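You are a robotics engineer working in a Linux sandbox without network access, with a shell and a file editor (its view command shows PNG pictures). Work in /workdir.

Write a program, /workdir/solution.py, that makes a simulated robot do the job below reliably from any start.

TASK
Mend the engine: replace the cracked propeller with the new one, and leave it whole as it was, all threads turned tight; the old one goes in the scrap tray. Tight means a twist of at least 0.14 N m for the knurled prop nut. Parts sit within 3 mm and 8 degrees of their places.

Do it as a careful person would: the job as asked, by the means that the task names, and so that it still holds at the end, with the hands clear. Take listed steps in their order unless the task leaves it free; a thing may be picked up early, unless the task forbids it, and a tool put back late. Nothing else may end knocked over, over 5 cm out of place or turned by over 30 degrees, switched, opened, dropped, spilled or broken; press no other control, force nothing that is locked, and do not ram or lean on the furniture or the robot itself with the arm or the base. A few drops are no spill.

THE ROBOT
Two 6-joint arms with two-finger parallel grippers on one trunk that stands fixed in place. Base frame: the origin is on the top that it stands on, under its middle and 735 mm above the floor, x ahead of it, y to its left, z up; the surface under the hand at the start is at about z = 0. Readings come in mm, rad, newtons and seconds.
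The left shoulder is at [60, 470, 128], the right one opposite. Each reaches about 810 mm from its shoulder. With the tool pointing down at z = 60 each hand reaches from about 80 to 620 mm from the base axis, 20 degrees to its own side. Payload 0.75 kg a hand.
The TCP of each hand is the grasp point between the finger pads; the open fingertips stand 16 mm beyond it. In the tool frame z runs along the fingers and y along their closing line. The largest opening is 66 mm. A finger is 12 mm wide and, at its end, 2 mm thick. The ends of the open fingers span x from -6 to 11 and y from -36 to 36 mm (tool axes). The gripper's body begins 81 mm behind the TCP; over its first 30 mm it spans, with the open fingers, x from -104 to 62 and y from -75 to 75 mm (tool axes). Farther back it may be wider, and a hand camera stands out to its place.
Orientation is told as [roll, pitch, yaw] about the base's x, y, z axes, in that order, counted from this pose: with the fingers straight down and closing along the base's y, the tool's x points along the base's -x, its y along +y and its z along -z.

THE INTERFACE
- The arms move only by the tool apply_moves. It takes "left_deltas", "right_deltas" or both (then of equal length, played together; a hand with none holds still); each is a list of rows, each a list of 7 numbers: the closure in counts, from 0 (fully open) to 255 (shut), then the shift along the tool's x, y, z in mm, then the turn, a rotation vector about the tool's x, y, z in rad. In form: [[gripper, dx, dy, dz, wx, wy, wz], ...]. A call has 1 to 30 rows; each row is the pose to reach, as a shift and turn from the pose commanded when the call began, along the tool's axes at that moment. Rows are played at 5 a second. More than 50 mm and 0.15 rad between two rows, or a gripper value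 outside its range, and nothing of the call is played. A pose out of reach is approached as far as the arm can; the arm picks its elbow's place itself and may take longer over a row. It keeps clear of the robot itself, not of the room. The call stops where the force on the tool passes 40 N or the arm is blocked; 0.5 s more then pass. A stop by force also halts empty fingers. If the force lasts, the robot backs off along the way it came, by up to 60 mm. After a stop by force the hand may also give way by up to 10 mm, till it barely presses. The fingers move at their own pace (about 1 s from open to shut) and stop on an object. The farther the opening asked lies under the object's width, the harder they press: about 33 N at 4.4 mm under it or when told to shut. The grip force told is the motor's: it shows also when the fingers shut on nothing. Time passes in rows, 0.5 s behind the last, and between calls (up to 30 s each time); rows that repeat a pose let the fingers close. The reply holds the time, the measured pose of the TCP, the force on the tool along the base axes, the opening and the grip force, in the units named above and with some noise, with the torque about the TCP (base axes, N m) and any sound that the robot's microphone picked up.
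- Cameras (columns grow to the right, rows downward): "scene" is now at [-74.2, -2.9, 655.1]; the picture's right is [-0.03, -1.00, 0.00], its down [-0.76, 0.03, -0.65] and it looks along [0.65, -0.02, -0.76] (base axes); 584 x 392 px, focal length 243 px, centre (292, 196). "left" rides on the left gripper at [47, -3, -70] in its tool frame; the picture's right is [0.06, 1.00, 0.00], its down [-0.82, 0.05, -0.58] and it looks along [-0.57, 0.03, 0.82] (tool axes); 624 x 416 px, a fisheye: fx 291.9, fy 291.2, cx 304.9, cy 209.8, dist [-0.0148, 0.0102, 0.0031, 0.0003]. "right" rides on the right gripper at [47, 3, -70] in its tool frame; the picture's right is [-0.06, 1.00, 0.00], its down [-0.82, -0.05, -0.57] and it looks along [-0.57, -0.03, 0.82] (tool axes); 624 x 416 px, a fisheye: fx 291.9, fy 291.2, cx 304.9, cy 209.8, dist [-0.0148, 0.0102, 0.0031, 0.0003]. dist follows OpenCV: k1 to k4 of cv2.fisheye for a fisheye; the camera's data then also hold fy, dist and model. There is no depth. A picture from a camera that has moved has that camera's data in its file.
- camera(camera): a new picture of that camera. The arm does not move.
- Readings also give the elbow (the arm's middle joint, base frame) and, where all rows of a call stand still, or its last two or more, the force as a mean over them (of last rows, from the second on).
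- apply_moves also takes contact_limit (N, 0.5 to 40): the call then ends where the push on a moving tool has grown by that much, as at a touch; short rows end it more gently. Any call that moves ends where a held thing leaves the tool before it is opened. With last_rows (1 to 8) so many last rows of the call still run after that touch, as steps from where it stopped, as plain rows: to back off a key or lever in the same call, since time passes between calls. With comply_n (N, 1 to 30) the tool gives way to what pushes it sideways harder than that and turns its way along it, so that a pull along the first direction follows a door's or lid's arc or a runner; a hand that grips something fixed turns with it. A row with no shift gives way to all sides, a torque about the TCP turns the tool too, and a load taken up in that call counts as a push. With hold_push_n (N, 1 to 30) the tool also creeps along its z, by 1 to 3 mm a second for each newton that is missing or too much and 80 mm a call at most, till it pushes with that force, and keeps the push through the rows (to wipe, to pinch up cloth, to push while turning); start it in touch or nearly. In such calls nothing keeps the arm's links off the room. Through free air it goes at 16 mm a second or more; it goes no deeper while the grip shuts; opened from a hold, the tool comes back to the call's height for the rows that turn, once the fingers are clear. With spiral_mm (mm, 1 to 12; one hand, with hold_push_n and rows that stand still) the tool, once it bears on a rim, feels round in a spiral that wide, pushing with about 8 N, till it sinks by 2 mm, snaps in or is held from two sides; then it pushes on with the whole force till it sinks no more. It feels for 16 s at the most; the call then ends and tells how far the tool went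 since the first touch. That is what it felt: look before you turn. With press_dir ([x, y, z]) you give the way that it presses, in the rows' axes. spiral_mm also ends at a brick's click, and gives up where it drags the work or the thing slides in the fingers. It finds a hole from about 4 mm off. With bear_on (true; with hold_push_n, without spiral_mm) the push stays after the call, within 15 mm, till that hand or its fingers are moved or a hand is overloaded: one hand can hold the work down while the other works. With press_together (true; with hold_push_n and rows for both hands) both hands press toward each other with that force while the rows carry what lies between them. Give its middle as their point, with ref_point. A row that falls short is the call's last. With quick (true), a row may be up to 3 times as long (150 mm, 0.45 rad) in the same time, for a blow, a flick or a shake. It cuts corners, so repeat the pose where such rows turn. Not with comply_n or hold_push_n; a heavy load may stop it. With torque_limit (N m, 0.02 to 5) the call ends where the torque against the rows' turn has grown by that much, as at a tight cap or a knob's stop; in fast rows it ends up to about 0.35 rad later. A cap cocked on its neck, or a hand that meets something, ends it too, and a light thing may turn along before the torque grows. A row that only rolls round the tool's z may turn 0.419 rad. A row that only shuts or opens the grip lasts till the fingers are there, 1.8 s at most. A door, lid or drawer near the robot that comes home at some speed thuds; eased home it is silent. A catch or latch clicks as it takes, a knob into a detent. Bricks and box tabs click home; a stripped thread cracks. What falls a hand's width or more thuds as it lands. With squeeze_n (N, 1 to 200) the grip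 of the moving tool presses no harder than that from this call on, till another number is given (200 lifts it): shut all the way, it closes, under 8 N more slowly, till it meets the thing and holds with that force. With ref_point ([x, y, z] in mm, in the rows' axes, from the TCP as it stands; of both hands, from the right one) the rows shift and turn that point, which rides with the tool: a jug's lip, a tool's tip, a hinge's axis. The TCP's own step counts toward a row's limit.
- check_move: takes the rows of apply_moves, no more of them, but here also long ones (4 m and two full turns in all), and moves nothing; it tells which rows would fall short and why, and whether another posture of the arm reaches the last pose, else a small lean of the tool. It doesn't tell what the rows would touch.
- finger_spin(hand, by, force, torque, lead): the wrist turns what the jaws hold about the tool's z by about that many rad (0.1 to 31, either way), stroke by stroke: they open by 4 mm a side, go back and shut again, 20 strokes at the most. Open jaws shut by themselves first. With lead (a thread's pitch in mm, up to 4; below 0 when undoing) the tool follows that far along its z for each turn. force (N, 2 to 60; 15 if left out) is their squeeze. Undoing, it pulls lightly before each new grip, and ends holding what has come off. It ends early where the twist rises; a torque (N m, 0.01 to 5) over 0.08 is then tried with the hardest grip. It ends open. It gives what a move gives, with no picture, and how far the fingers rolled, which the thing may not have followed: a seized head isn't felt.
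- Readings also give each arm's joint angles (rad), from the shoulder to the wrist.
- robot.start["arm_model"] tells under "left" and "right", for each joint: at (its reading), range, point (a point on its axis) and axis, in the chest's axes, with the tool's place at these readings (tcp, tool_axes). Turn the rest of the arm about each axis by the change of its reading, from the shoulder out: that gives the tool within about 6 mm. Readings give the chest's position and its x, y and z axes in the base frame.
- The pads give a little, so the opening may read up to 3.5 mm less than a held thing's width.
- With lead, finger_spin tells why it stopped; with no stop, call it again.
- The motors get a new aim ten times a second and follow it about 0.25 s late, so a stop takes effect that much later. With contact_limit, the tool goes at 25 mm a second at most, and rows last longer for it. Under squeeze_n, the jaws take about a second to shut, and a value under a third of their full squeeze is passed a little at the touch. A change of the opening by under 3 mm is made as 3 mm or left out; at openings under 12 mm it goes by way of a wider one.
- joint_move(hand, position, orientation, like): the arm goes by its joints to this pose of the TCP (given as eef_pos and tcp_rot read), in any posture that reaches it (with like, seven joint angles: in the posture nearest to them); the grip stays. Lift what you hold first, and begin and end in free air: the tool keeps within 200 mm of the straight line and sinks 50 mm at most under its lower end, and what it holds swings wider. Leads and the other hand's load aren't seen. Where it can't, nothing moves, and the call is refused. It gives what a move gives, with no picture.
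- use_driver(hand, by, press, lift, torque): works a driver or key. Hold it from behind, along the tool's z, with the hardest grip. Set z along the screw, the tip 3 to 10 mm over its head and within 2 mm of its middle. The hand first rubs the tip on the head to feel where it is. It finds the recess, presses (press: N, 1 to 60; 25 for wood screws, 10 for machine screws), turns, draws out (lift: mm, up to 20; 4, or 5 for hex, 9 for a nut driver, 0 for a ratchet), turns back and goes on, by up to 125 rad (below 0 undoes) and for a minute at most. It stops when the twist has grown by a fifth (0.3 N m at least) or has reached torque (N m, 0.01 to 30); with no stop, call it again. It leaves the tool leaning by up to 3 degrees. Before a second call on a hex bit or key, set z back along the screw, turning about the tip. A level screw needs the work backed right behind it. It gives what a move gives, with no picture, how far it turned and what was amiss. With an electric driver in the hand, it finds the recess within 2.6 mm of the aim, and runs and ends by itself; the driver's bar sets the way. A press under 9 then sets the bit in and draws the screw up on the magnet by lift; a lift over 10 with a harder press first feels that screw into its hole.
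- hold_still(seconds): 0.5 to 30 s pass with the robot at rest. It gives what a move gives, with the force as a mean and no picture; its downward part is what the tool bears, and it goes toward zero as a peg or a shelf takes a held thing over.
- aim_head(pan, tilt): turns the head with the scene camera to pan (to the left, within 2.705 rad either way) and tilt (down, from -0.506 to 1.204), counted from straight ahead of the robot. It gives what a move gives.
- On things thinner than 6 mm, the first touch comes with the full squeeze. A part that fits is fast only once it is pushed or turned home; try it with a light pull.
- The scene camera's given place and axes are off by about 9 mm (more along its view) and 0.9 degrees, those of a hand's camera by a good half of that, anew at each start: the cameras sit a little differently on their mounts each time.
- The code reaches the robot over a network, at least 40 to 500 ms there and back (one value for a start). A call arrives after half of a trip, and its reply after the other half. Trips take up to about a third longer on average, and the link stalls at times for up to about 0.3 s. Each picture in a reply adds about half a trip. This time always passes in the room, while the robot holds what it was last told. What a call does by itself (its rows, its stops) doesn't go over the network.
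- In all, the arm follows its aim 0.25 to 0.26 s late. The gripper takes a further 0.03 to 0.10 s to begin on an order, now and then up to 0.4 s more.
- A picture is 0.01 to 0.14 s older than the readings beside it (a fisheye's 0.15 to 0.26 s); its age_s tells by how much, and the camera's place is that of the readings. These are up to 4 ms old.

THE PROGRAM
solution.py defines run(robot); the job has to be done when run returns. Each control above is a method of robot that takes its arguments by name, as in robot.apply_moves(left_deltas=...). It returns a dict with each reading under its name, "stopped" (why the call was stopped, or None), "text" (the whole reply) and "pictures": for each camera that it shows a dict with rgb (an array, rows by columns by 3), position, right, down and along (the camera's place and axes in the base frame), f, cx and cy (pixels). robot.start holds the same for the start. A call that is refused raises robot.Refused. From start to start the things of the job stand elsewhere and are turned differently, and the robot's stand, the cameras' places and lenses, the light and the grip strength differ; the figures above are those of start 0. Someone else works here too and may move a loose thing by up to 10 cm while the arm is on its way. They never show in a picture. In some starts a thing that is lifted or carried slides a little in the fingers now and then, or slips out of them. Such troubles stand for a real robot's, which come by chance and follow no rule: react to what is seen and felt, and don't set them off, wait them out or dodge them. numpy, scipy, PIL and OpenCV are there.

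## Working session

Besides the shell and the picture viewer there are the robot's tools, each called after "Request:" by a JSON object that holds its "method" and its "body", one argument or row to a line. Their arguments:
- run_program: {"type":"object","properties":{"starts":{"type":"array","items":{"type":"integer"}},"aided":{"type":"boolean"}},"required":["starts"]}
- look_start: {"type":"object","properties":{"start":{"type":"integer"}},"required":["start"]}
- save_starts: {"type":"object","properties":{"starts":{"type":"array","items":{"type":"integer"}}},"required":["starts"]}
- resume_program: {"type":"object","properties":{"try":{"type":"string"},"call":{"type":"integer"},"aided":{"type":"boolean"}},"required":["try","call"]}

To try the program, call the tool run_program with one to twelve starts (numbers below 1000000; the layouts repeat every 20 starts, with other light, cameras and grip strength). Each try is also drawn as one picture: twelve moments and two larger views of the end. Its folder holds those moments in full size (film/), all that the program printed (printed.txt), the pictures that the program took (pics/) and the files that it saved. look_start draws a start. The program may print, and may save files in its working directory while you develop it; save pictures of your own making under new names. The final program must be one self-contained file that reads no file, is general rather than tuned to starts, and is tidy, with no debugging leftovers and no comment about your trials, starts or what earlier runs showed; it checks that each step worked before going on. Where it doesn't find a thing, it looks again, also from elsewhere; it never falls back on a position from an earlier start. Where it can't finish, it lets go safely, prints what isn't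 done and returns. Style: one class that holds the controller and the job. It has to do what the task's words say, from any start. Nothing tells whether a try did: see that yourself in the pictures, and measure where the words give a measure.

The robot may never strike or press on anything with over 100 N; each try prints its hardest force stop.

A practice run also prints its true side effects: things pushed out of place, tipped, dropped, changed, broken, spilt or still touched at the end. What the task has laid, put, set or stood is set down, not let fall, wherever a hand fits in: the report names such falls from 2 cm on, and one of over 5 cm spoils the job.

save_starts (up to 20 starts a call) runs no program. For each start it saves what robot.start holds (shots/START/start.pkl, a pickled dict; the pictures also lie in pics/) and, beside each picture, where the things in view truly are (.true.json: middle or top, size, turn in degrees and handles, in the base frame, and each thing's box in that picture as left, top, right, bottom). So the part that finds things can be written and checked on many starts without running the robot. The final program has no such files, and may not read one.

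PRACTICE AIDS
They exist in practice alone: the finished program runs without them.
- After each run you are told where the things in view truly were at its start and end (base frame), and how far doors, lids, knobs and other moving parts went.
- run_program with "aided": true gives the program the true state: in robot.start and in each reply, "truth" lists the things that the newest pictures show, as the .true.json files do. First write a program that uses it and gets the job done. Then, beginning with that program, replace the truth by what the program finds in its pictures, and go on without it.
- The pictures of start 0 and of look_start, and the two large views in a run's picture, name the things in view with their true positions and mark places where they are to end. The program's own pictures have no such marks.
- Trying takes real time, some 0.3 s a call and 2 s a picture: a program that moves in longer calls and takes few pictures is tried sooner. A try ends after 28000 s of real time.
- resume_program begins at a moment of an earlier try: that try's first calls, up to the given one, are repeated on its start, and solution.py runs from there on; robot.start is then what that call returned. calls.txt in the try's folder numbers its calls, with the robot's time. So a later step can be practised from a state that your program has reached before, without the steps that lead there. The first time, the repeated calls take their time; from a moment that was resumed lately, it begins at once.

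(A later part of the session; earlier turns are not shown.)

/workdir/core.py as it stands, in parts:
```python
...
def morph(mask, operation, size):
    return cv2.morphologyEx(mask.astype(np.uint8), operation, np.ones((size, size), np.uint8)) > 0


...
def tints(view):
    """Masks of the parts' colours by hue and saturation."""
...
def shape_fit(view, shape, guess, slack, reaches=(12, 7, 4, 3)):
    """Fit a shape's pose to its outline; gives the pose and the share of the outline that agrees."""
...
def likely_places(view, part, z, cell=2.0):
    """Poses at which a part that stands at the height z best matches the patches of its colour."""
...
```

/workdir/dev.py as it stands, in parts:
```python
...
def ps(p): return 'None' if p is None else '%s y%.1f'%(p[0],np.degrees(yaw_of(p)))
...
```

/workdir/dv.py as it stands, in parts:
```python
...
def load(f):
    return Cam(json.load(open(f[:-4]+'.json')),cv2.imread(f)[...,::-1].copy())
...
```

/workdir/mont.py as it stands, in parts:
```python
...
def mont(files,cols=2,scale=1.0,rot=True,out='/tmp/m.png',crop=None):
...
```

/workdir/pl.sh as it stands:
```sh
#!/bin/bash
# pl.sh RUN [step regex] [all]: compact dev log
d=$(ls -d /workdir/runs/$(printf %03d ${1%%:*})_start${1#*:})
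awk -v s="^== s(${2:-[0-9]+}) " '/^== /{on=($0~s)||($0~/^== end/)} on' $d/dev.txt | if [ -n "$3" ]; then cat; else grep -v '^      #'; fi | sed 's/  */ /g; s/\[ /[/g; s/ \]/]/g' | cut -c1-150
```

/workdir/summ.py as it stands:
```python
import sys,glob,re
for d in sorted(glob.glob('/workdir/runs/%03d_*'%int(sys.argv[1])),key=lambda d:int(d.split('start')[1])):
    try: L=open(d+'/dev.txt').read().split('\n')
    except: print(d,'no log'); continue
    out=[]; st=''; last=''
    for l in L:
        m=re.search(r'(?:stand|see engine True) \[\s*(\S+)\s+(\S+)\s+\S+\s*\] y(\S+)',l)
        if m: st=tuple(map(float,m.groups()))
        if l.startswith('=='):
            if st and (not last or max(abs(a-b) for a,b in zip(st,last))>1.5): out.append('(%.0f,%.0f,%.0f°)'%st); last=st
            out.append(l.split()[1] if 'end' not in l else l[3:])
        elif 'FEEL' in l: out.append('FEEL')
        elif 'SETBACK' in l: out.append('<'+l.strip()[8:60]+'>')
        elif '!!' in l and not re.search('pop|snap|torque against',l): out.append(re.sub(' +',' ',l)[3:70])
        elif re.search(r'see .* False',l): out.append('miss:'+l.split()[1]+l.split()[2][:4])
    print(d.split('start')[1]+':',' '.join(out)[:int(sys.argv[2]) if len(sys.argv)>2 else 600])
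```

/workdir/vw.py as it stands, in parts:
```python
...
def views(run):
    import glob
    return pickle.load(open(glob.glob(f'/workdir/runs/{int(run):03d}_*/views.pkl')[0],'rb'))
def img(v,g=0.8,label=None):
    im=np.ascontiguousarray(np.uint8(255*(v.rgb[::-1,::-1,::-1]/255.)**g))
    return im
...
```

```bash
cd /workdir; python summ.py 23 420; ./pl.sh 23:16 | grep -v "^ view" | cut -c1-120 | head -150
```

```text
5: s0 (-40,-2,0°) s1 (-40,-1,0°) s2 s3 s4 s5 s6 miss:newprop miss:newprop s7 s8 s9  #661 stopped in row 17 (right hand): the torque grew by the amount (-42,-4,-0°) s10 miss:engineFals s11 end #763 t1167 real 1961
6: s0 (-40,-2,-0°) s1 s2 s3 (-42,-3,0°) s4 s5 s6 s7 s8 FEEL s9  #693 stopped in row 25 (right hand): the torque grew by the amount (-46,-14,-3°) s10 miss:engineFals s11 end #806 t1143 real 1977
7: s0 (-40,-3,-0°) s1 (-40,-0,0°) s2 (-42,-4,0°) s3 s4 s5 s6 s7 s8 s9  #653 stopped in row 19 (right hand): the torque grew by the amount (-45,-9,-2°) s10 miss:engineFals s11 end #768 t1065 real 1839
8: s0 (-40,-2,0°) s1 (-40,-0,0°) s2 (-42,-4,0°) s3 s4 s5 s6 miss:newprop miss:newprop s7 s8 s9  #644 stopped in row 17 (right hand): the torque grew by the amount (-44,-9,-1°) s10 miss:engineFals s11 end #760 t1046 real 1815
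9: s0 (-40,-3,-0°) s1 (-41,-1,0°) s2 s3 s4 s5 s6 miss:newprop miss:newprop (-40,-2,0°) s7 s8 s9  #581 stopped in row 10 (right hand): the torque grew by the amount (-41,-5,-1°) s10 miss:engineFals s11 end #695 t1023 real 1759
10: s0 (-40,-2,0°) s1 s2 s3 s4 s5 (-41,-0,0°) s6 miss:newprop miss:newprop s7 s8 s9  #636 stopped in row 24 (right hand): the torque grew by the amount (-43,-7,-3°) s10 miss:engineFals s11 end #741 t992 real 1721
11: s0 (-40,-2,-0°) s1 s2 s3 s4 s5 (-42,-2,0°) s6 miss:newprop miss:newprop s7 s8 FEEL s9  #652 stopped in row 17 (right hand): the torque grew by the amount (-44,-6,-1°) s10 miss:engineFals s11 end #761 t1247 real 2054
12: s0 (-40,-2,-0°) s1 (-40,-0,1°) s2 s3 s4 s5 s6 miss:newprop miss:newprop miss:newprop s7 s8 s9  #645 stopped in row 17 (right hand): the torque grew by the amount (-42,-3,0°) s10 miss:engineFals s11 end #754 t1053 real 1868
13: s0 (-40,-2,-0°) s1 s2 (-41,-4,1°) s3 s4 s5 s6 miss:newprop miss:newprop miss:newprop miss:newprop miss:newprop s7 s8 s9  #646 stopped in row 19 (right hand): the torque grew by the amount (-43,-8,-1°) s10 miss:engineFals s11 end #760 t980 real 1740
14: s0 (-40,-2,-0°) s1 (-40,-0,1°) s2 (-41,-3,0°) s3 s4 s5 s6 miss:newprop miss:newprop miss:newprop s7 s8 <the prop nut has been moved> s9  #645 stopped in row 18 (right hand): the torque grew by the amount (-42,-5,-0°) s10 miss:engineFals s11 end #758 t1035 real 1858
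15: s0 (-40,-3,-0°) s1 (-40,-0,0°) s2 s3 s4 s5 s6 miss:newprop miss:newprop miss:newprop s7 s8 s9  #637 stopped in row 17 (right hand): the torque grew by the amount (-42,-2,0°) s10 miss:engineFals s11 end #747 t982 real 1797
16: s0 (-40,-2,0°) s1 (-40,-0,0°) s2 (-42,-4,1°) s3 s4 s5 s6 miss:newprop miss:newprop s7 s8 s9  #656 stopped in row 19 (right hand): the torque grew by the amount (-46,-10,-1°) s10  #775 None ['the right forearm leant on something, up to 5 N'] <the right hand does not get up>  #901 stopped in row 13 (right hand): the force on the tool passed   #902 None ['stops so far: 1, the hardest at 52 N']  #903 None ['stops so far:
== s0 #0 t0 find the things
 TRUE #1 engine stand [-42. 0. 12. 0. 0.]
 TRUE #1 new propeller [70. -220. 20. 0. 0.]
 TRUE #1 spinner cone [-40. 0. 106. 0. 0.]
 TRUE #1 cracked propeller [-40. 0. 109. 0. 0.]
 TRUE #1 scrap tray [90. 205. 12. 0. 0.]
 see engine True [-40.2 -2. 12.] y0.1 
== s1 #4 t8 take the spinner cone off
 see spinner cone True [-40.2 -0.2 105.1] y0.5 | stand [-40.3 -0.4 12.] y0.5
 TRUE #19 drone prop [-74. 729. 215. 83. 0.]
 lower True [-40.5 -1.4 103.] goal [-40.2 -0.2 105.1] drag 2.5
 TRUE #24 spinner cone [-41. -1. 110. 0. 0.]
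 !! #24 None ['heard: pop']
 TRUE #25 spinner cone [-40. 0. 119. 0. 0.]
 TRUE #26 spinner cone [-40. 0. 124. 0. 0.]
 TRUE #27 spinner cone [-40. 0. 131. 0. 1.]
 TRUE #28 spinner cone [-40. 0. 135. 0. 1.]
 TRUE #29 spinner cone [-40. 0. 142. 0. 1.]
 TRUE #30 spinner cone [-40. -1. 147. 0. 1.]
 TRUE #31 spinner cone [-40. 0. 155. 0. 1.]
 TRUE #32 spinner cone [-41. -1. 181. -1. 1.]
 TRUE #33 spinner cone [-79. -281. 178. -1. 0.]
 TRUE #34 spinner cone [-79. -281. 56. 0. 1.]
 TRUE #35 prop washer [-41. -1. 121. 0. 0.]
 TRUE #35 knurled prop nut [-41. -1. 126. 0. 0.]
 held [0.5 0. 19.] world [-78.6 -280.2 56.7] y-0.2 tilt [-0.6 -1.5]
 TRUE #36 spinner cone [-80. -280. 50. 0. 0.]
 TRUE #37 spinner cone [-80. -279. 42. 0. 0.]
 TRUE #38 spinner cone [-79. -278. 35. 0. 0.]
 TRUE #39 spinner cone [-80. -279. 30. 0. 0.]
 TRUE #40 spinner cone [-80. -279. 27. 0. 0.]
 TRUE #41 spinner cone [-79. -279. 24. 0. 0.]
 TRUE #42 spinner cone [-80. -280. 22. 0. 0.]
 TRUE #43 spinner cone [-80. -280. 19. 0. 0.]
 TRUE #44 spinner cone [-80. -280. 17. 0. 0.]
 TRUE #45 spinner cone [-79. -279. 15. 0. 0.]
 TRUE #46 spinner cone [-80. -280. 13. 0. 0.]
 lower False [-79.6 -279.9 12.] goal [-80. -280. 9.] drag 3.4
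 see spinner cone True [-79.9 -280.7 12.] y0.5 
== s2 #67 t97 unscrew the nut
 see prop nut True [-40.7 -1.8 126.7] y0.0 | stand [-40.3 -1.4 12.] y0.0
 lower True [-39.4 -1.1 149.7] goal [-40.3 -1.4 150.7] drag 2.7
 see prop nut True [-40.5 -1. 126.3] y0.2 | stand [-39.8 -1.1 12.] y0.2
 TRUE #91 engine stand [-43. -2. 12. 0. 0.]
 TRUE #91 cracked propeller [-41. -2. 109. 0. 0.]
 TRUE #92 knurled prop nut [-41. -2. 127. 224. 0.]
 see prop nut True [-41.4 -1.3 127.6] y0.1 | stand [-40.3 -1.8 12.] y0.1
 TRUE #97 knurled prop nut [-41. -2. 128. 89. 0.]
 see prop nut True [-41. -1.7 127.8] y0.1 | stand [-40.3 -1.9 12.] y0.1
 TRUE #102 knurled prop nut [-41. -2. 129. -46. 0.]
 see prop nut True [-41.3 -1.6 128.9] y0.3 | stand [-40.4 -1.9 12.] y0.3
 TRUE #113 knurled prop nut [-41. -2. 129. 179. 0.]
 see prop nut True [-41.4 -1.5 130.1] y0.1 | stand [-40.3 -1.9 12.] y0.1
 TRUE #125 knurled prop nut [-41. -2. 130. 44. 0.]
 see prop nut True [-41.6 -1.8 130.7] y0.1 | stand [-40.5 -2.1 12.] y0.1
 TRUE #134 knurled prop nut [-41. -2. 131. 269. 0.]
 see prop nut True [-41.5 -1.7 131.4] y0.2 | stand [-40.5 -2.1 12.] y0.2
 TRUE #144 knurled prop nut [-41. -2. 132. 134. 0.]
 see prop nut True [-41.8 -1.9 132.3] y0.1 | stand [-40.7 -2.3 12.] y0.1
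 TRUE #159 prop washer [-42. -3. 121. 0. 0.]
 TRUE #159 knurled prop nut [-42. -3. 133. -1. 0.]
 see prop nut True [-42.2 -2.4 133.1] y0.2 | stand [-41.1 -2.9 12.] y0.2
 TRUE #166 knurled prop nut [-42. -3. 133. 225. 0.]
 see prop nut True [-42.8 -3.1 133.7] y0.6 | stand [-41.7 -3.4 12.] y0.6
 TRUE #174 engine stand [-45. -4. 12. 1. 0.]
 TRUE #174 knurled prop nut [-43. -4. 134. 90. 2.]
 TRUE #174 cracked propeller [-43. -4. 109. 1. 0.]
 TRUE #175 knurled prop nut [-43. -4. 134. 90. 0.]
 see prop nut True [-43.6 -3.6 134.1] y1.0 | stand [-42.4 -4. 12.] y1.0
 TRUE #187 knurled prop nut [-43. -4. 135. -45. 1.]
== s3 #189 t294 take the nut off
 see prop nut True [-43.7 -4.4 134.1] y0.9 | stand [-43.1 -4.1 12.] y0.9
 lower True [-44. -4.5 134.1] goal [-43.7 -4.4 134.1] drag 2.9
 TRUE #204 knurled prop nut [-43. -5. 140. -45. 0.]
 TRUE #205 knurled prop nut [-44. -6. 145. -45. 0.]
 TRUE #206 knurled prop nut [-43. -5. 153. -45. 0.]
 TRUE #207 knurled prop nut [-43. -5. 181. -45. 0.]
 TRUE #208 knurled prop nut [0. -238. 173. -45. 1.]
 TRUE #209 knurled prop nut [3. -239. 55. -45. 1.]
 held [-0.7 -0. 19.6] world [2.9 -239. 54.9] y1.0 tilt [-0.5 -0.8]
 TRUE #211 knurled prop nut [1. -240. 48. -45. 0.]
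 TRUE #212 knurled prop nut [0. -240. 41. -45. 0.]
 TRUE #213 knurled prop nut [0. -240. 35. -45. 0.]
 TRUE #214 knurled prop nut [0. -240. 30. -45. 0.]
 TRUE #215 knurled prop nut [0. -240. 26. -45. 0.]
 TRUE #217 knurled prop nut [0. -240. 23. -45. 0.]
 TRUE #218 knurled prop nut [0. -240. 20. -45. 0.]
 TRUE #219 knurled prop nut [0. -240. 18. -44. 0.]
 TRUE #220 knurled prop nut [1. -239. 16. -44. 0.]
 TRUE #221 knurled prop nut [0. -239. 14. -44. 0.]
 TRUE #222 knurled prop nut [1. -239. 12. -45. 0.]
 lower False [0.6 -239.4 11.6] goal [0. -240. 9.] drag 3.1
 see prop nut True [0.7 -239.4 12.] y0.9 
== s4 #233 t353 take the washer off
 see washer True [-43. -3.7 120.5] y0.6 | stand [-42.9 -4.4 12.] y0.6
 lower True [-42.7 -3.7 121.2] goal [-43. -3.7 120.5] drag 2.5
 TRUE #250 prop washer [-43. -5. 125. 1. 0.]
 TRUE #251 prop washer [-43. -5. 130. 1. 0.]
 TRUE #252 prop washer [-43. -5. 139. 1. 0.]
 TRUE #253 prop washer [-43. -5. 143. 1. 0.]
 TRUE #254 prop washer [-43. -5. 151. 1. 0.]
 TRUE #255 prop washer [-42. -4. 186. 0. 0.]
 TRUE #256 prop washer [1. -298. 181. 1. 1.]
 TRUE #257 prop washer [2. -299. 56. 1. 1.]
 held [3.5 -0. 14.7] world [1.9 -299.3 56.7] y0.4 tilt [-0.4 -0.5]
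 TRUE #259 prop washer [2. -299. 49. 1. 1.]
 TRUE #260 prop washer [1. -300. 42. 1. 1.]
 TRUE #261 prop washer [0. -300. 34. 1. 1.]
 TRUE #262 prop washer [0. -300. 30. 1. 1.]
 TRUE #263 prop washer [-1. -300. 27. 1. 1.]
 TRUE #264 prop washer [-1. -300. 23. 1. 1.]
 TRUE #265 prop washer [0. -299. 21. 1. 1.]
 TRUE #266 prop washer [1. -299. 19. 1. 1.]
 TRUE #268 prop washer [0. -300. 17. 1. 1.]
 TRUE #270 prop washer [0. -300. 14. 1. 1.]
 lower False [0.3 -299.7 13.8] goal [0. -300. 9.] drag 2.5
 TRUE #274 prop washer [-2. -301. 13. 1. 0.]
 see washer True [-1.8 -300.5 12.] y0.5 
== s5 #281 t421 put the cracked propeller in the scrap tray
 see scrap tray True [89.9 201.3 12.] y0.0 
 see cracked propeller True [-43.1 -3.8 107.9] y0.8 | stand [-43.4 -3.8 12.] y0.6
 lower False [-42.5 -4.1 109.6] goal [-43.1 -3.8 107.9] drag 3.3
 TRUE #308 cracked propeller [-42. -4. 109. 3. 0.]
 TRUE #311 cracked propeller [-43. -4. 112. 3. 1.]
 TRUE #313 cracked propeller [-43. -5. 115. 3. 1.]
 TRUE #314 cracked propeller [-43. -5. 118. 3. 1.]
 TRUE #315 cracked propeller [-43. -5. 123. 3. 0.]
 TRUE #316 cracked propeller [-42. -4. 127. 3. 0.]
 TRUE #317 cracked propeller [-42. -4. 132. 3. 0.]
 TRUE #318 cracked propeller [-42. -5. 136. 3. 0.]
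 TRUE #319 cracked propeller [-41. -6. 143. 3. 0.]
 TRUE #320 cracked propeller [-41. -5. 146. 3. 0.]
 TRUE #321 cracked propeller [-42. -5. 152. 3. 0.]
 TRUE #322 cracked propeller [-43. -4. 171. 3. 1.]
 TRUE #323 cracked propeller [89. 201. 182. 3. 1.]
 TRUE #324 cracked propeller [90. 199. 130. 1. 0.]
 held [-0.4 0. 18.1] world [90.3 199.4 130.1] y1.5 tilt [0.2 0.9]
 see scrap tray True [90.4 202.1 12.] y-0.1 
 TRUE #327 cracked propeller [90. 201. 124. 1. 0.]
 TRUE #328 cracked propeller [90. 203. 116. 1. 0.]
 TRUE #329 cracked propeller [90. 202. 109. 0. 0.]
 TRUE #330 cracked propeller [91. 202. 103. 0. 0.]
 TRUE #331 cracked propeller [90. 202. 95. 0. 0.]
 TRUE #332 cracked propeller [89. 202. 89. 0. 0.]
 TRUE #333 cracked propeller [89. 202. 82. 0. 0.]
 TRUE #334 cracked propeller [90. 201. 75. 0. 0.]
 TRUE #335 cracked propeller [90. 201. 69. -1. 0.]
 TRUE #336 cracked propeller [90. 202. 62. 0. 0.]
 TRUE #337 cracked propeller [90. 203. 53. 0. 1.]
 TRUE #338 cracked propeller [91. 202. 47. 0. 0.]
```

View /workdir/runs/023_start16/film.png

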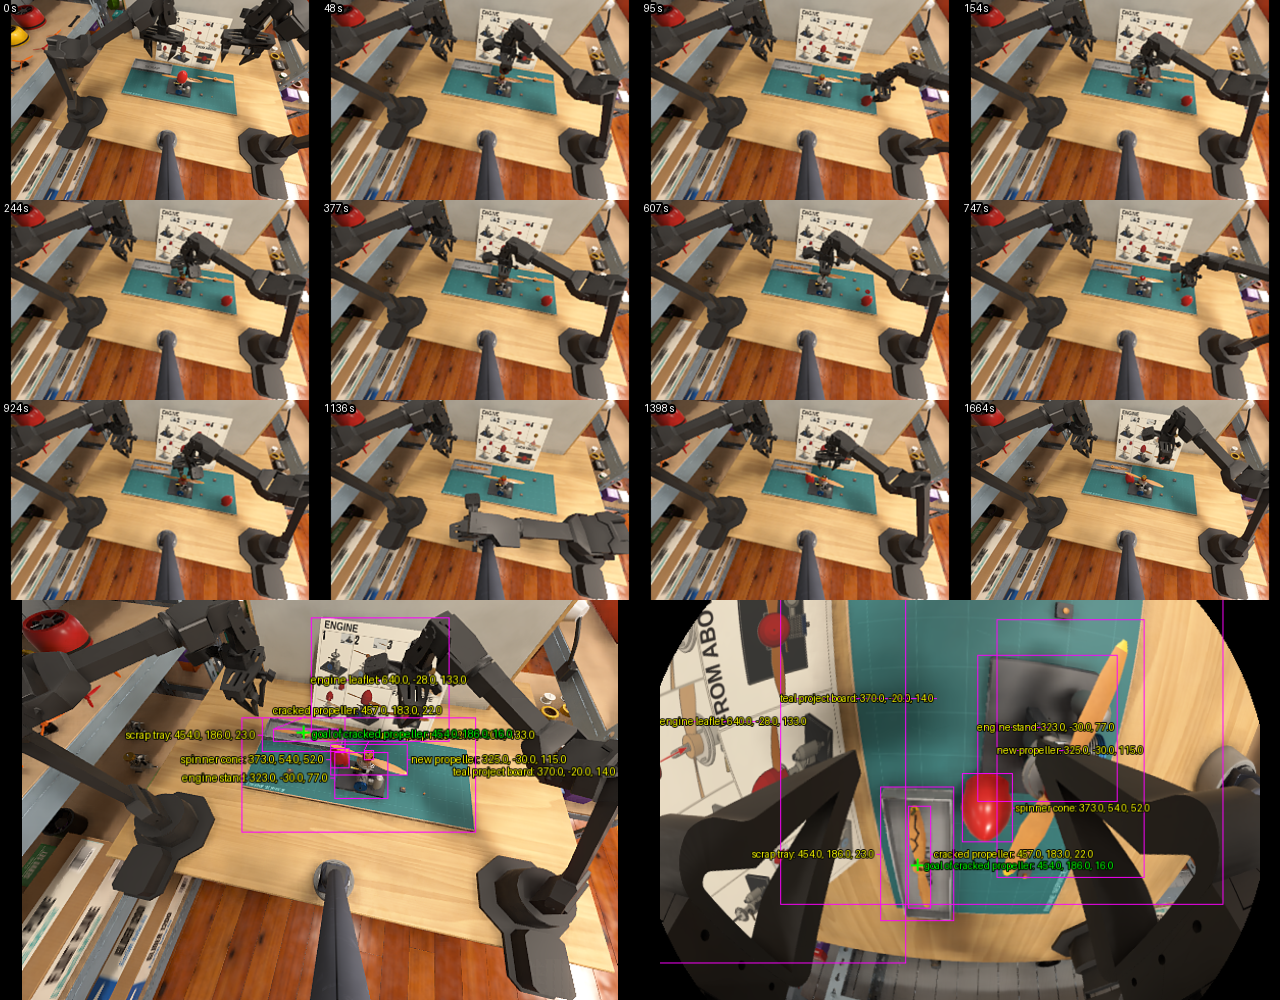

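```bash
cd /workdir; ./pl.sh 23:16 10 all | grep -v "TRUE.*\(nut\|washer\|drone\)" | cut -c1-120 | sed -n '1,8p;36,125p'
```

```text
== s10 #670 t985 put the spinner cone on
 #671 r [-45.7 -10.1 187.6] cz2 Fz 3.2 Tz 0.01 op 65.9 
 #672 r [-72. -280.2 196.3] cz4 Fz 2.4 Tz 0.01 op 65.9 
 #673 r [-74.1 -280.9 142.3] cz-6 Fz 3.1 Tz 0.04 op 65.9 
 view62 #674 r sup90 sur [0.2 -0.3 -0.1] tool [-73.8 -281.2 142.2]
 see spinner cone True [-79.9 -280.8 12.] y0.5 
 #675 r [-76.8 -279.3 140.3] cz-5 Fz 3.9 Tz 0.04 op 65.9 
 #676 r [-79.2 -279.1 132.1] cz-3 Fz 2.3 Tz -0.05 op 65.9 
 #700 r [-83.9 -284.5 14.] cz4 Fz -6.0 Tz -0.07 op 51.0 
 TRUE #701 spinner cone [-81. -282. 19. 0. 1.]
 #701 r [-81.2 -281.9 19.1] cz4 Fz -5.2 Tz 0.02 op 51.0 
 TRUE #702 spinner cone [-81. -281. 24. 0. 0.]
 #702 r [-80.5 -281.4 24.1] cz4 Fz -5.0 Tz 0.01 op 51.0 
 TRUE #703 spinner cone [-81. -281. 29. 0. 0.]
 #703 r [-80.6 -281.3 28.9] cz4 Fz -4.5 Tz -0.02 op 51.0 
 TRUE #704 spinner cone [-75. -284. 171. 1. 1.]
 #704 r [-75. -283.6 171.6] cz8 Fz -4.6 Tz -0.02 op 51.0 
 TRUE #705 spinner cone [-47. -11. 180. 0. 0.]
 #705 r [-47.1 -10.7 180.9] cz-2 Fz -5.6 Tz -0.05 op 51.0 
 view64 #706 r sup33 sur [0.2 -0.1 -0.2] tool [-47.4 -10. 201.4]
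 held [-0.1 -0.5 23.7] world [-47. -9.7 177.7] y1.6 tilt [-0.5 2.4]
 see engine True [-45.4 -10.4 12.] y-0.7 
 TRUE #707 spinner cone [-45. -9. 167. -1. 1.]
 #707 r [-44.9 -8.1 164.3] cz5 Fz 4.1 Tz 0.03 op 51.0 
 TRUE #708 spinner cone [-45. -10. 157. -1. 2.]
 #708 r [-45. -8. 154.7] cz10 Fz 2.8 Tz 0.02 op 51.0 
 TRUE #709 spinner cone [-45. -12. 156. -1. 2.]
 #709 r [-44.4 -9.9 154.2] cz10 Fz 3.2 Tz -0.03 op 51.0 
 #710 r [-45.4 -9.8 153.2] cz9 Fz 0.3 Tz 0.04 op 51.0 
 TRUE #711 spinner cone [-45. -12. 154. -2. 2.]
 #711 r [-45. -9.4 152.8] cz7 Fz 3.0 Tz 0.05 op 51.0 
 TRUE #712 spinner cone [-46. -12. 152. -2. 2.]
 #712 r [-45.2 -9.9 150.4] cz7 Fz 2.7 Tz -0.01 op 53.7 
 TRUE #713 spinner cone [-46. -13. 150. -2. 2.]
 #713 r [-45.4 -10.3 148.4] cz7 Fz 3.5 Tz 0.03 op 54.8 
 #714 r [-44.9 -10.3 146.9] cz7 Fz 2.9 Tz 0.01 op 54.8 
 TRUE #715 spinner cone [-45. -13. 145. -2. 2.]
 #715 r [-45. -10.6 143.1] cz9 Fz 1.6 Tz -0.02 op 54.8 
 #716 r [-44.9 -10.7 142.] cz8 Fz 2.4 Tz 0.02 op 54.8 
 lower True [-44.9 -10.7 142.] goal [-45.4 -10.4 142.] drag 2.8
 view65 #717 r sup35 sur [-0.3 -0. 0.3] tool [-45.4 -11.8 166.]
 held [0.8 -0.2 20.9] world [-45.5 -11.7 145.1] y-1.6 tilt [0.4 -3.2]
 see engine True [64.5 302.6 12.] y88.5 
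 TRUE #718 spinner cone [-30. 39. 154. -19. 4.]
 #718 r [-29.2 41.2 155.8] cz-3 Fz -0.7 Tz -0.02 op 54.8 
 #719 r [-30. 41.6 155.5] cz-3 Fz -0.7 Tz 0.0 op 54.8 
 TRUE #720 spinner cone [-32. 42. 152. -20. 4.]
 #720 r [-32.1 44. 154.] cz-2 Fz 0.0 Tz -0.06 op 54.8 
 TRUE #721 spinner cone [-36. 45. 151. -21. 4.]
 #721 r [-35.8 46.7 153.2] cz-1 Fz 1.0 Tz 0.0 op 54.8 
 TRUE #722 spinner cone [-40. 49. 136. -23. 3.]
 #722 r [-39.8 50.2 137.5] cz14 Fz 0.7 Tz 0.07 op 54.8 
 TRUE #723 spinner cone [-62. 56. 138. -29. 3.]
 #723 r [-61.4 57.2 139.6] cz12 Fz -4.2 Tz 0.04 op 54.8 
 TRUE #724 spinner cone [-150. 95. 150. -51. 4.]
 #724 r [-148.9 96.6 152.6] cz-1 Fz -1.6 Tz 0.04 op 54.8 
 TRUE #725 spinner cone [-174. 100. 153. -56. 5.]
 #725 r [-172.7 103. 155.7] cz-4 Fz 0.1 Tz 0.01 op 54.8 
 #726 r [-172.8 103. 155.7] cz-4 Fz 1.2 Tz 0.02 op 54.8 
 #727 r [-173.9 103.1 155.7] cz-5 Fz 1.3 Tz 0.01 op 54.8 
 TRUE #728 spinner cone [-188. 104. 153. -58. 5.]
 #728 r [-186.4 106.6 155.7] cz-5 Fz 1.2 Tz 0.02 op 54.8 
 TRUE #729 spinner cone [-221. 110. 153. -61. 5.]
 #729 r [-219.2 112.7 155.7] cz-5 Fz -0.1 Tz 0.01 op 54.8 
 TRUE #730 spinner cone [-228. 112. 148. -62. 4.]
 #730 r [-226. 113.6 150.5] cz-0 Fz 1.1 Tz 0.06 op 54.8 
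 TRUE #731 spinner cone [-257. 113. 156. -65. 5.]
 #731 r [-254.6 116.7 159.1] cz-9 Fz 0.4 Tz 0.08 op 54.8 
 TRUE #732 spinner cone [-276. 115. 156. -66. 5.]
 #732 r [-273.3 118. 159.1] cz-9 Fz 0.1 Tz 0.04 op 54.8 
 TRUE #733 spinner cone [-304. 114. 158. -68. 5.]
 #733 r [-301.4 117.8 161.1] cz-11 Fz 0.9 Tz 0.01 op 54.8 
 TRUE #734 spinner cone [-311. 114. 157. -69. 5.]
 #734 r [-308.4 116.5 159.8] cz-10 Fz -1.0 Tz 0.03 op 54.8 
 TRUE #735 spinner cone [-362. 107. 160. -72. 5.]
 #735 r [-358.8 111.6 165.] cz-15 Fz -0.4 Tz 0.06 op 54.8 
 TRUE #736 spinner cone [-378. 104. 160. -73. 5.]
 #736 r [-375. 107.5 162.9] cz-13 Fz -1.0 Tz -0.03 op 54.8 
 TRUE #737 spinner cone [-386. 101. 154. -74. 5.]
 #737 r [-383.3 104.3 159.7] cz-11 Fz 1.1 Tz 0.04 op 54.8 
 TRUE #738 spinner cone [-388. 103. 156. -74. 5.]
 #738 r [-384.6 104.8 157.6] cz-8 Fz 0.1 Tz 0.05 op 54.8 
 TRUE #739 spinner cone [-390. 101. 163. -75. 5.]
 #739 r [-386.8 103.9 165.3] cz-16 Fz -2.0 Tz -0.02 op 54.8 
 #740 r [-386.9 103.8 165.5] cz-17 Fz -2.5 Tz 0.01 op 54.8 
 #741 r [-387. 103.7 165.6] cz-17 Fz -1.9 Tz 0.01 op 54.8 
 #742 r [-387. 103.8 165.8] cz-17 Fz -0.9 Tz 0.03 op 54.8 
 #743 r [-387.4 103.8 166.] cz-18 Fz -2.2 Tz 0.02 op 54.8 
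 #744 r [-387.4 103.8 166.1] cz-18 Fz -1.9 Tz 0.01 op 54.8 
 #745 r [-387.5 103.7 166.3] cz-18 Fz -1.0 Tz 0.02 op 54.8 
 #746 r [-387.5 103.6 166.4] cz-19 Fz -1.7 Tz 0.02 op 54.8 
 #747 r [-387.6 103.6 166.5] cz-19 Fz -1.1 Tz -0.02 op 54.8 
 #748 r [-387.4 103.7 166.5] cz-19 Fz -0.8 Tz 0.05 op 54.8 
 #749 r [-387.5 103.6 166.6] cz-19 Fz -0.2 Tz 0.01 op 54.8 
 TRUE #750 spinner cone [-391. 101. 165. -75. 5.]
 #750 r [-387.5 103.6 166.7] cz-19 Fz -1.2 Tz 0.0 op 54.8 
 #751 r [-387.6 103.6 166.8] cz-20 Fz -1.5 Tz 0.01 op 54.8 
 #752 r [-387.6 103.6 166.9] cz-20 Fz -0.6 Tz -0.02 op 54.8 
```

```bash
cd /workdir; cat > slides.py <<'E'
# true position of the held part minus the predicted one: report jumps
import sys,glob,re,numpy as np
for d in sorted(glob.glob('/workdir/runs/%03d_*'%int(sys.argv[1])),key=lambda d:int(d.split('start')[1])):
    L=open(d+'/dev.txt').read().split('\n'); step=''; out=[]; H=[]; tilt={}
    for l in L:
        if l.startswith('=='): step=l.split()[1]; H=[]
        m=re.match(r'\s+held \[(.*?)\]',l)
        if m:
            h=np.array(m.group(1).split(),float)
            if H and np.abs(h-H[-1]).max()>2.5: out.append('%s hold %s->%s'%(step,H[-1],h))
            H.append(h)
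        m=re.match(r'\s+TRUE #(\d+) (.*?) \[(.*?)\]',l)
        if m and 'drone' not in l and 'carbon' not in l:
            v=np.array(m.group(3).split(),float)
            if v[4]>tilt.get((step,m.group(2)),4): tilt[step,m.group(2)]=v[4]
    print(d.split('start')[1],out,{k[0]+k[1][-6:]:v for k,v in tilt.items()})
E
python slides.py 23 | cut -c1-330; ./pl.sh 23:13 6 | grep -v TRUE | head -16 | cut -c1-110;  ./pl.sh 23:14 8 | grep -v "TRUE" | head -8; ./pl.sh 23:14 8 all | grep -B3 -A3 -m1 "TRUE.*nut"
```

```text
5 [] {'s4washer': np.float64(5.0)}
6 ['s10 hold [-0.5 -0.2 24.1]->[ 0.4 -0.2 21. ]'] {}
7 [] {}
8 ['s10 hold [ 0.9 -0.5 23.6]->[ 1.8  0.  20.9]'] {}
9 [] {}
10 ['s10 hold [ 0.8 -0.3 24.8]->[ 2.1 -0.1 22. ]'] {}
11 [] {'s8op nut': np.float64(7.0)}
12 [] {}
13 [] {'s4washer': np.float64(5.0)}
14 [] {}
15 [] {}
16 ['s10 hold [-0.1 -0.5 23.7]->[ 0.8 -0.2 20.9]', 's10 hold [ 0.8 -0.2 20.9]->[ 4.  -0.8 21. ]'] {'s10r cone': np.float64(31.0)}
== s6 #360 t468 put the new propeller on
 view30 #362 r sup96 sur [0.2 0.7 -0.3] tool [-50.6 -280.8 239.8]
 see new propeller False None 
 view31 #364 r sup87 sur [0.6 -0.6 0.] tool [-30.6 -132.6 245.9]
 see new propeller False None 
 view32 #366 r sup94 sur [-0. 0.4 0.2] tool [58. -201.9 246.]
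 see new propeller False None 
 view33 #368 r sup92 sur [-0.3 0.1 0.1] tool [-69.8 -259.2 242.2]
 see new propeller False None 
 view34 #370 r sup96 sur [-0.7 0.7 -0.2] tool [-41.2 -100.8 245.2]
 see new propeller False None 
 view35 #372 r sup75 sur [-0.1 0.2 0.1] tool [-40.3 -248.5 242.8]
 see new propeller True [69.2 -220.1 21.6] y0.1 
 view36 #375 r sup68 sur [0.5 -0.8 0.9] tool [68.7 -217.4 93.2]
 see new propeller True [70.1 -219.8 20.1] y0.0 
 lower True [69.9 -219.9 20.5] goal [70.1 -219.8 20.1] drag 2.8
== s8 #494 t654 put the nut on
 view46 #499 r sup55 sur [0. 0.1 -0.1] tool [-0.5 -238.8 84.5]
 see prop nut True [1.1 -241.1 12.] y0.3 
 lower True [1.3 -241. 10.3] goal [1.1 -241.1 12.] drag 3.7
 view47 #514 r sup33 sur [0.1 -0.1 -0.1] tool [1.3 -241.2 29.2]
 see prop nut True [72.1 -306.8 12.] y0.3 
 SETBACK the prop nut has been moved
 view48 #528 r sup69 sur [-0.2 0.3 0.4] tool [70.8 -305.9 83.7]
 #496 r [-42.4 0.1 201.9] cz-2 Fz -5.6 Tz 0.03 op 34.8 
 #497 r [-0.2 -238.5 195.8] cz4 Fz 0.7 Tz 0.03 op 34.8 
 #498 r [-0.5 -238.8 84.6] cz-6 Fz 2.6 Tz 0.05 op 34.8 
 TRUE #499 knurled prop nut [52. -288. 12. -49. 0.]
 view46 #499 r sup55 sur [0. 0.1 -0.1] tool [-0.5 -238.8 84.5]
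 see prop nut True [1.1 -241.1 12.] y0.3 
 TRUE #500 knurled prop nut [73. -307. 12. -47. 0.]
```

```bash
cd /workdir; python - <<'E'
s=open('vw.py').read()
s=s.replace("""    return pickle.load(open(glob.glob(f'/workdir/runs/{int(run):03d}_*/views.pkl')[0],'rb'))""","""    r,_,st=str(run).partition(':')
    return pickle.load(open(glob.glob(f'/workdir/runs/{int(r):03d}_start{st or "*"}/views.pkl')[0],'rb'))""")
open('vw.py','w').write(s)
E
cat > /tmp/a.py <<'E'
import sys; sys.path.insert(0,'/workdir')
from vw import *
V=views('23:13'); J=pickle.load(open('/workdir/runs/023_start13/s6.pkl','rb')); new=J['new']
ims=[]
for i in range(30,36):
    v=V[i]
    print(i,[(ps(g),)+(lambda f:(ps(f[0]),round(f[1],2)))(shape_fit(v,new,g,[8,8,4,0,0,0.08])) for g in likely_places(v,new,20)], round(shape_fit(v,new,(np.array([70,-220,20.]),np.eye(3)),[8,8,4,0,0,0.08])[1],2))
    im=v.rgb.copy(); m=tints(v)['orange']; im[m&~morph(m,cv2.MORPH_ERODE,3)]=(0,0,255)
    im=np.ascontiguousarray(im[::-1,::-1,::-1]); cv2.putText(im,str(i),(3,16),0,0.6,(0,255,255),2); ims.append(im)
mont([ims[k] for k in (0,2,3,5)],2)
E
python /tmp/a.py
```

```text
30 [('[ 84. 202.  20.] y2.0', '[ 85.7 204.4  17.8] y1.0', np.float64(0.73)), ('[ 86. 176.  20.] y2.0', '[ 83.5 193.3  22.4] y1.0', np.float64(0.65)), ('[ 84. 228.  20.] y2.0', '[ 87.8 215.8  13.4] y0.9', np.float64(0.81)), ('[ 86. 150.  20.] y2.0', '[ 86.6 145.3  18.2] y0.0', np.float64(0.35))] 0.84
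31 [('[ 84. 206.  20.] y2.0', '[ 88.1 213.7  12.8] y1.1', np.float64(0.83)), ('[ 86. 180.  20.] y2.0', '[ 86.5 208.1  16.5] y1.2', np.float64(0.76)), ('[ 84. 232.  20.] y2.0', '[ 88.9 216.3  10.8] y1.1', np.float64(0.83)), ('[ 86. 154.  20.] y2.0', '[ 85.9 154.2  19.4] y0.9', np.float64(0.3))] 0.88
32 [('[ 86. 202.  20.] y2.0', '[ 86.5 211.8  15.3] y1.3', np.float64(0.8)), ('[ 88. 176.  20.] y2.0', '[ 85.9 200.2  20.6] y1.0', np.float64(0.72)), ('[ 86. 228.  20.] y2.0', '[ 87.  217.8  12.1] y1.1', np.float64(0.81)), ('[ 88. 150.  20.] y2.0', '[ 86.7 150.1  19.8] y0.7', np.float64(0.3))] 0.89
33 [('[ 84. 202.  20.] y2.0', '[ 86.3 208.   17.1] y0.9', np.float64(0.78)), ('[ 86. 176.  20.] y2.0', '[ 87.1 173.5  17.2] y0.5', np.float64(0.34)), ('[ 84. 228.  20.] y2.0', '[ 88.4 214.5  13.2] y1.0', np.float64(0.79)), ('[ 86. 150.  20.] y2.0', '[ 86.6 143.3  17.4] y-0.2', np.float64(0.34))] 0.82
34 [('[ 84. 206.  20.] y2.0', '[ 86.2 208.2  17.1] y1.3', np.float64(0.81)), ('[ 82. 232.  20.] y2.0', '[ 87.2 210.7  15.3] y1.3', np.float64(0.87)), ('[ 84. 180.  20.] y2.0', '[ 84.1 197.9  21.6] y1.6', np.float64(0.7)), ('[ 86. 154.  20.] y2.0', '[ 86.3 156.7  21.7] y1.8', np.float64(0.3))] 1.0
35 [('[ 84. 204.  20.] y2.0', '[ 86.3 210.7  16.3] y1.2', np.float64(0.77)), ('[ 86. 152.  20.] y2.0', '[ 86.4 150.7  18.4] y0.6', np.float64(0.3)), ('[ 84. 178.  20.] y2.0', '[ 84.1 197.2  20. ] y1.4', np.float64(0.56)), ('[  68. -218.   20.] y2.0', '[  69.2 -220.1   21.6] y0.1', np.float64(0.88))] 0.88
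```

View /tmp/m.png

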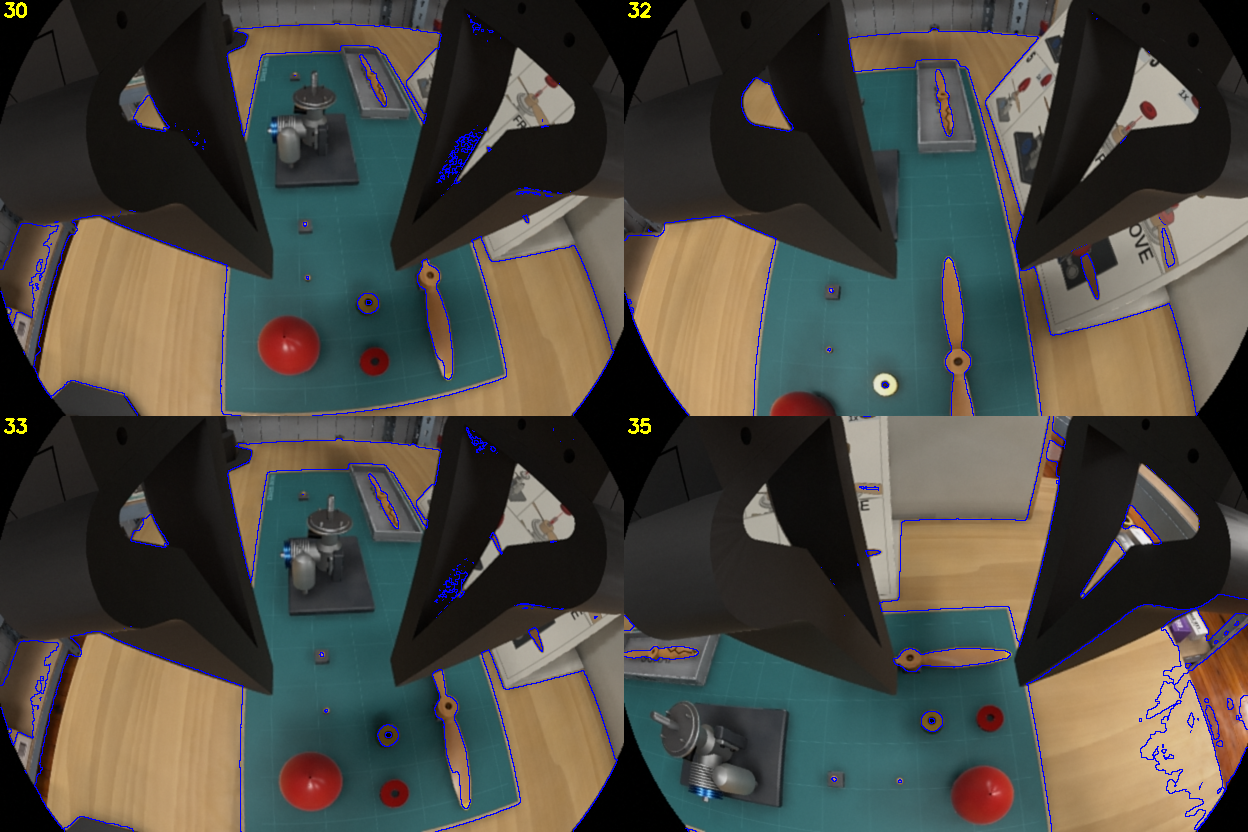

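```bash
cd /workdir; for s in 5 7 10 14; do echo "-- $s"; ./pl.sh 23:$s "1|10" all | python -c "
import sys,re
last=None;prev=''
for l in sys.stdin:
    m=re.match(r' TRUE #(\d+) spinner cone \[(.*)\]',l)
    if m:
        v=m.group(2).split()
        if v[3]!=last: print(' T',m.group(1),' '.join(v),end=';'); last=v[3]
    elif re.match(r' held| see spinner|==| !!',l): print('\n'+l.strip()[:75],end='')
print()"; done; ./pl.sh 23:5 10 all | tail -42 | cut -c1-80
```

```text
-- 5

== s1 #4 t7 take the spinner cone off
see spinner cone True [-40. -0.4 105.1] y0.5 | stand [-40.2 -0.6 12.] y0.5 T 24 -41. 0. 113. 0. 0.;
!! #24 None ['heard: pop']
held [1.3 -0. 19.5] world [-78.7 -279. 56.4] y0.8 tilt [-0.3 -1.5] T 36 -79. -280. 43. -1. 0.;
see spinner cone True [-80.1 -280.6 12.] y0.7
== s10 #675 t1040 put the spinner cone on
see spinner cone True [-80.1 -280.7 12.] y0.7
see spinner cone True [-80.2 -280.7 12.] y0.7 T 707 -82. -282. 19. 0. 1.; T 710 -77. -283. 174. -7. 1.; T 711 -42. -6. 182. -8. 0.;
held [-0.2 -0.4 22.8] world [-41.5 -4.8 180.6] y-0.6 tilt [-0.8 1.]
held [0.4 -0.3 20.8] world [-41.5 -4.7 144.] y-2.6 tilt [-0.3 -2.7] T 724 -41. -7. 145. -7. 0.; T 728 -42. -4. 130. -6. 2.;
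held [0.8 0.1 21.] world [-41.9 -4. 106.9] y-0.6 tilt [0.4 1.]
!! #744 None ['heard: snap']
see spinner cone True [-41.9 -4.4 104.8] y-0.1 | stand [-42.1 -4.7 12.] y-0
== end #763 t1167 real 1961
-- 7

== s1 #4 t7 take the spinner cone off
see spinner cone True [-39.9 -0. 105.3] y0.5 | stand [-40. -0.3 12.] y0.5 T 25 -42. -2. 106. -1. 0.; T 26 -40. 2. 115. -2. 1.;
!! #26 None ['heard: pop']
held [0.9 -0.2 21.8] world [-78.8 -278.7 57.6] y0.3 tilt [-1.1 -2.4] T 45 -84. -278. 18. -1. 0.; T 46 -84. -279. 14. -2. 1.;
see spinner cone True [-79.3 -279.7 12.] y0.2
== s10 #667 t936 put the spinner cone on
see spinner cone True [-79.3 -279.8 12.] y0.2
see spinner cone True [-79.5 -279.9 12.] y0.2 T 702 -79. -281. 173. 0. 1.; T 703 -42. -9. 180. -2. 0.;
held [1.2 -0.1 22.9] world [-42.8 -9.5 177.4] y-0.5 tilt [0.1 3.6] T 706 -45. -9. 161. -3. 2.;
held [2.1 -0.1 20.6] world [-45.8 -11.2 143.] y-1.8 tilt [-0.1 -4.4] T 717 -44. -13. 148. -8. 3.;
held [2.2 -0. 20.7] world [-45.1 -9.1 106.9] y-1.9 tilt [-0.2 -0.2]
!! #744 None ['heard: snap']
see spinner cone True [-45.3 -9.7 105.9] y-1.8 | stand [-45.3 -9.7 12.] y-1
== end #768 t1065 real 1839
-- 10

== s1 #4 t7 take the spinner cone off
see spinner cone True [-39.8 -0.4 105.7] y0.2 | stand [-39.8 -0.5 12.] y0.2 T 26 -40. -1. 115. 0. 0.;
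!! #26 None ['heard: pop']
held [2.3 -0. 20.4] world [-77.8 -277. 55.3] y-0.0 tilt [-0.6 -1.4]
see spinner cone True [-80.9 -280.7 12.] y-0.3
== s10 #649 t879 put the spinner cone on
see spinner cone True [-80.9 -280.7 12.] y-0.3
see spinner cone True [-81. -280.8 12.] y-0.3 T 679 -83. -282. 12. -1. 0.; T 682 -82. -281. 24. 0. 0.; T 684 -76. -283. 172. 1. 0.; T 685 -44. -8. 180. -2. 1.;
held [0.8 -0.3 24.8] world [-43.6 -6.5 177.8] y-0.3 tilt [-1.1 2.6] T 688 -43. -7. 156. -3. 1.;
held [2.1 -0.1 22.] world [-42.8 -8.8 144.3] y-4.1 tilt [0.3 -2.9] T 698 -44. -10. 150. -2. 1.; T 699 -42. -9. 145. -1. 0.;
held [2.5 0.1 22.1] world [-42.9 -6.8 106.8] y-3.6 tilt [0.3 0.7]
!! #720 None ['heard: snap'] T 723 -43. -7. 106. 1. 0.;
see spinner cone True [-43. -7. 105.7] y-2.6 | stand [-43. -7.1 12.] y-2.6
== end #741 t992 real 1721
-- 14

== s1 #4 t7 take the spinner cone off
see spinner cone True [-39.9 -0.3 105.5] y0.7 | stand [-40. -0.5 12.] y0.7 T 25 -41. -2. 106. 0. 0.;
!! #26 None ['heard: pop'] T 35 -78. -280. 55. 1. 2.;
held [1. -0. 19.] world [-77.1 -279.4 55.5] y0.0 tilt [-0.9 -2.4] T 37 -79. -280. 48. 0. 1.; T 38 -80. -280. 40. 1. 1.;
see spinner cone True [-79.3 -279.8 12.] y0.4
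== s10 #658 t910 put the spinner cone on
see spinner cone True [-79.4 -279.9 12.] y0.4
see spinner cone True [-79.5 -279.9 12.] y0.4 T 693 -74. -282. 174. 2. 1.;
held [0.1 -0.1 22.1] world [-41.8 -4.8 181.7] y-0.8 tilt [-0.3 0.5] T 697 -41. -4. 156. 3. 1.;
held [1.1 -0. 20.7] world [-42. -6.5 143.4] y-0.1 tilt [0. -1.8] T 721 -42. -5. 111. 4. 1.;
held [1.2 0.1 20.7] world [-42.5 -4.5 106.9] y-0.1 tilt [0. 0.3]
!! #734 None ['heard: snap']
see spinner cone True [-42.5 -4.8 105.4] y0.4 | stand [-42.5 -5. 12.] y0.4
== end #758 t1035 real 1858
 TRUE #732 spinner cone [-41. -3. 121. -6. 2.]
 #732 r [-41.5 -4.3 122.3] cz-4 Fz 2.5 Tz 0.02 op 54.0 
 TRUE #733 spinner cone [-41. -4. 117. -6. 2.]
 #733 r [-41.8 -4.8 118.3] cz-2 Fz 3.0 Tz 0.0 op 54.0 
 #734 r [-41.6 -4.3 117.9] cz-4 Fz 2.1 Tz 0.02 op 54.0 
 TRUE #735 spinner cone [-41. -3. 114. -6. 2.]
 #735 r [-41.9 -4.3 115.3] cz-3 Fz 1.6 Tz 0.01 op 54.0 
 #736 r [-41.7 -3.8 113.9] cz-4 Fz 2.7 Tz 0.03 op 54.0 
 TRUE #737 spinner cone [-42. -4. 108. -6. 2.]
 #737 r [-42.2 -4.7 109.3] cz-1 Fz 1.3 Tz -0.05 op 54.0 
 #738 r [-42. -4.2 108.] cz-2 Fz 3.9 Tz 0.03 op 54.0 
 TRUE #739 spinner cone [-41. -3. 106. -6. 2.]
 #739 r [-41.7 -3.6 107.6] cz-4 Fz 6.2 Tz 0.02 op 54.0 
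 #740 r [-41.7 -3.6 107.] cz-5 Fz 8.2 Tz 0.0 op 54.0 
 lower False [-41.7 -3.6 107.] goal [-41.6 -4.6 103.] drag 2.7
 view66 #741 r sup42 sur [0.2 -0. 0.] tool [-41.7 -2.7 127.8]
 held [0.8 0.1 21.] world [-41.9 -4. 106.9] y-0.6 tilt [0.4 1.]
 #742 r [-41.8 -3.8 106.8] cz-8 Fz 10.8 Tz -0.02 op 54.0 
 #743 r [-41.7 -3.8 106.7] cz-11 Fz 13.2 Tz 0.0 op 54.0 
 TRUE #744 spinner cone [-42. -4. 106. -6. 0.]
 !! #744 None ['heard: snap']
 #744 r [-42.1 -4.3 105.9] cz-13 Fz 15.2 Tz 0.0 op 54.0 
 #745 r [-42.1 -4.3 105.9] cz-8 Fz 4.0 Tz 0.04 op 54.0 
 #746 r [-42.4 -3.5 125.8] cz-7 Fz 2.3 Tz 0.02 op 65.9 
 #747 r [-42.4 -5.3 125.6] cz-2 Fz -2.1 Tz -0.02 op 65.9 
 #748 r [-42.3 -4.5 132.] cz-3 Fz -2.9 Tz 0.01 op 65.9 
 #749 r [-41.6 -3.8 137.2] cz-3 Fz -2.5 Tz 0.03 op 65.9 
 #750 r [-42. -4.5 140.3] cz-2 Fz -2.8 Tz -0.01 op 65.9 
 #751 r [-41.4 -3.5 147.1] cz-3 Fz -3.1 Tz 0.02 op 65.9 
 #752 r [-41.7 -4. 150.8] cz-2 Fz -4.0 Tz 0.01 op 65.9 
 #753 r [-41.6 -3.4 157.5] cz-4 Fz -2.1 Tz -0.01 op 65.9 
 #754 r [-42.2 -4.2 160.8] cz-2 Fz -3.7 Tz -0.01 op 65.9 
 #755 r [-41.9 -3. 167.1] cz-3 Fz -1.3 Tz 0.02 op 65.9 
 #756 r [-42.3 -3. 172.7] cz-4 Fz -4.3 Tz -0.01 op 65.9 
 #757 r [-42.9 -3.9 176.7] cz-3 Fz -4.7 Tz 0.02 op 65.9 
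 #758 r [-42.5 -3.1 181.9] cz-3 Fz -4.5 Tz -0.02 op 65.9 
 #759 r [-42.4 -3. 187.3] cz-4 Fz -5.0 Tz -0.01 op 65.9 
 #760 r [-42.6 -3.3 191.9] cz-3 Fz -4.7 Tz 0.01 op 65.9 
 #761 r [-42.9 -3.5 197.3] cz-4 Fz -5.3 Tz -0.01 op 65.9 
 view67 #762 r sup74 sur [0.1 0.1 -0.1] tool [-42.9 -3.4 197.2]
 see spinner cone True [-41.9 -4.4 104.8] y-0.1 | stand [-42.1 -4.7 12.] y-0.1
== end #763 t1167 real 1961
```

```bash
cd /workdir; cat > /tmp/a.py <<'E'
import sys; sys.path.insert(0,'/workdir')
from vw import *
V=views('23:5'); J=pickle.load(open('/workdir/runs/023_start5/s6.pkl','rb')); cone=J['cone']; mount=J['right'].mount
ims=[]
for i in (5,63,64,65,66,62):
    v=V[i]; im=img(v,0.7)
    x0,y0,w,h=(200,215,230,115) if i!=62 else (240,240,150,75)
    im=cv2.resize(im[y0:y0+h,x0:x0+w],(690,345),interpolation=cv2.INTER_CUBIC); cv2.putText(im,str(i),(3,16),0,0.6,(0,255,255),2); ims.append(im)
mont(ims,2)
E
python /tmp/a.py
```

```text
(no output)
```

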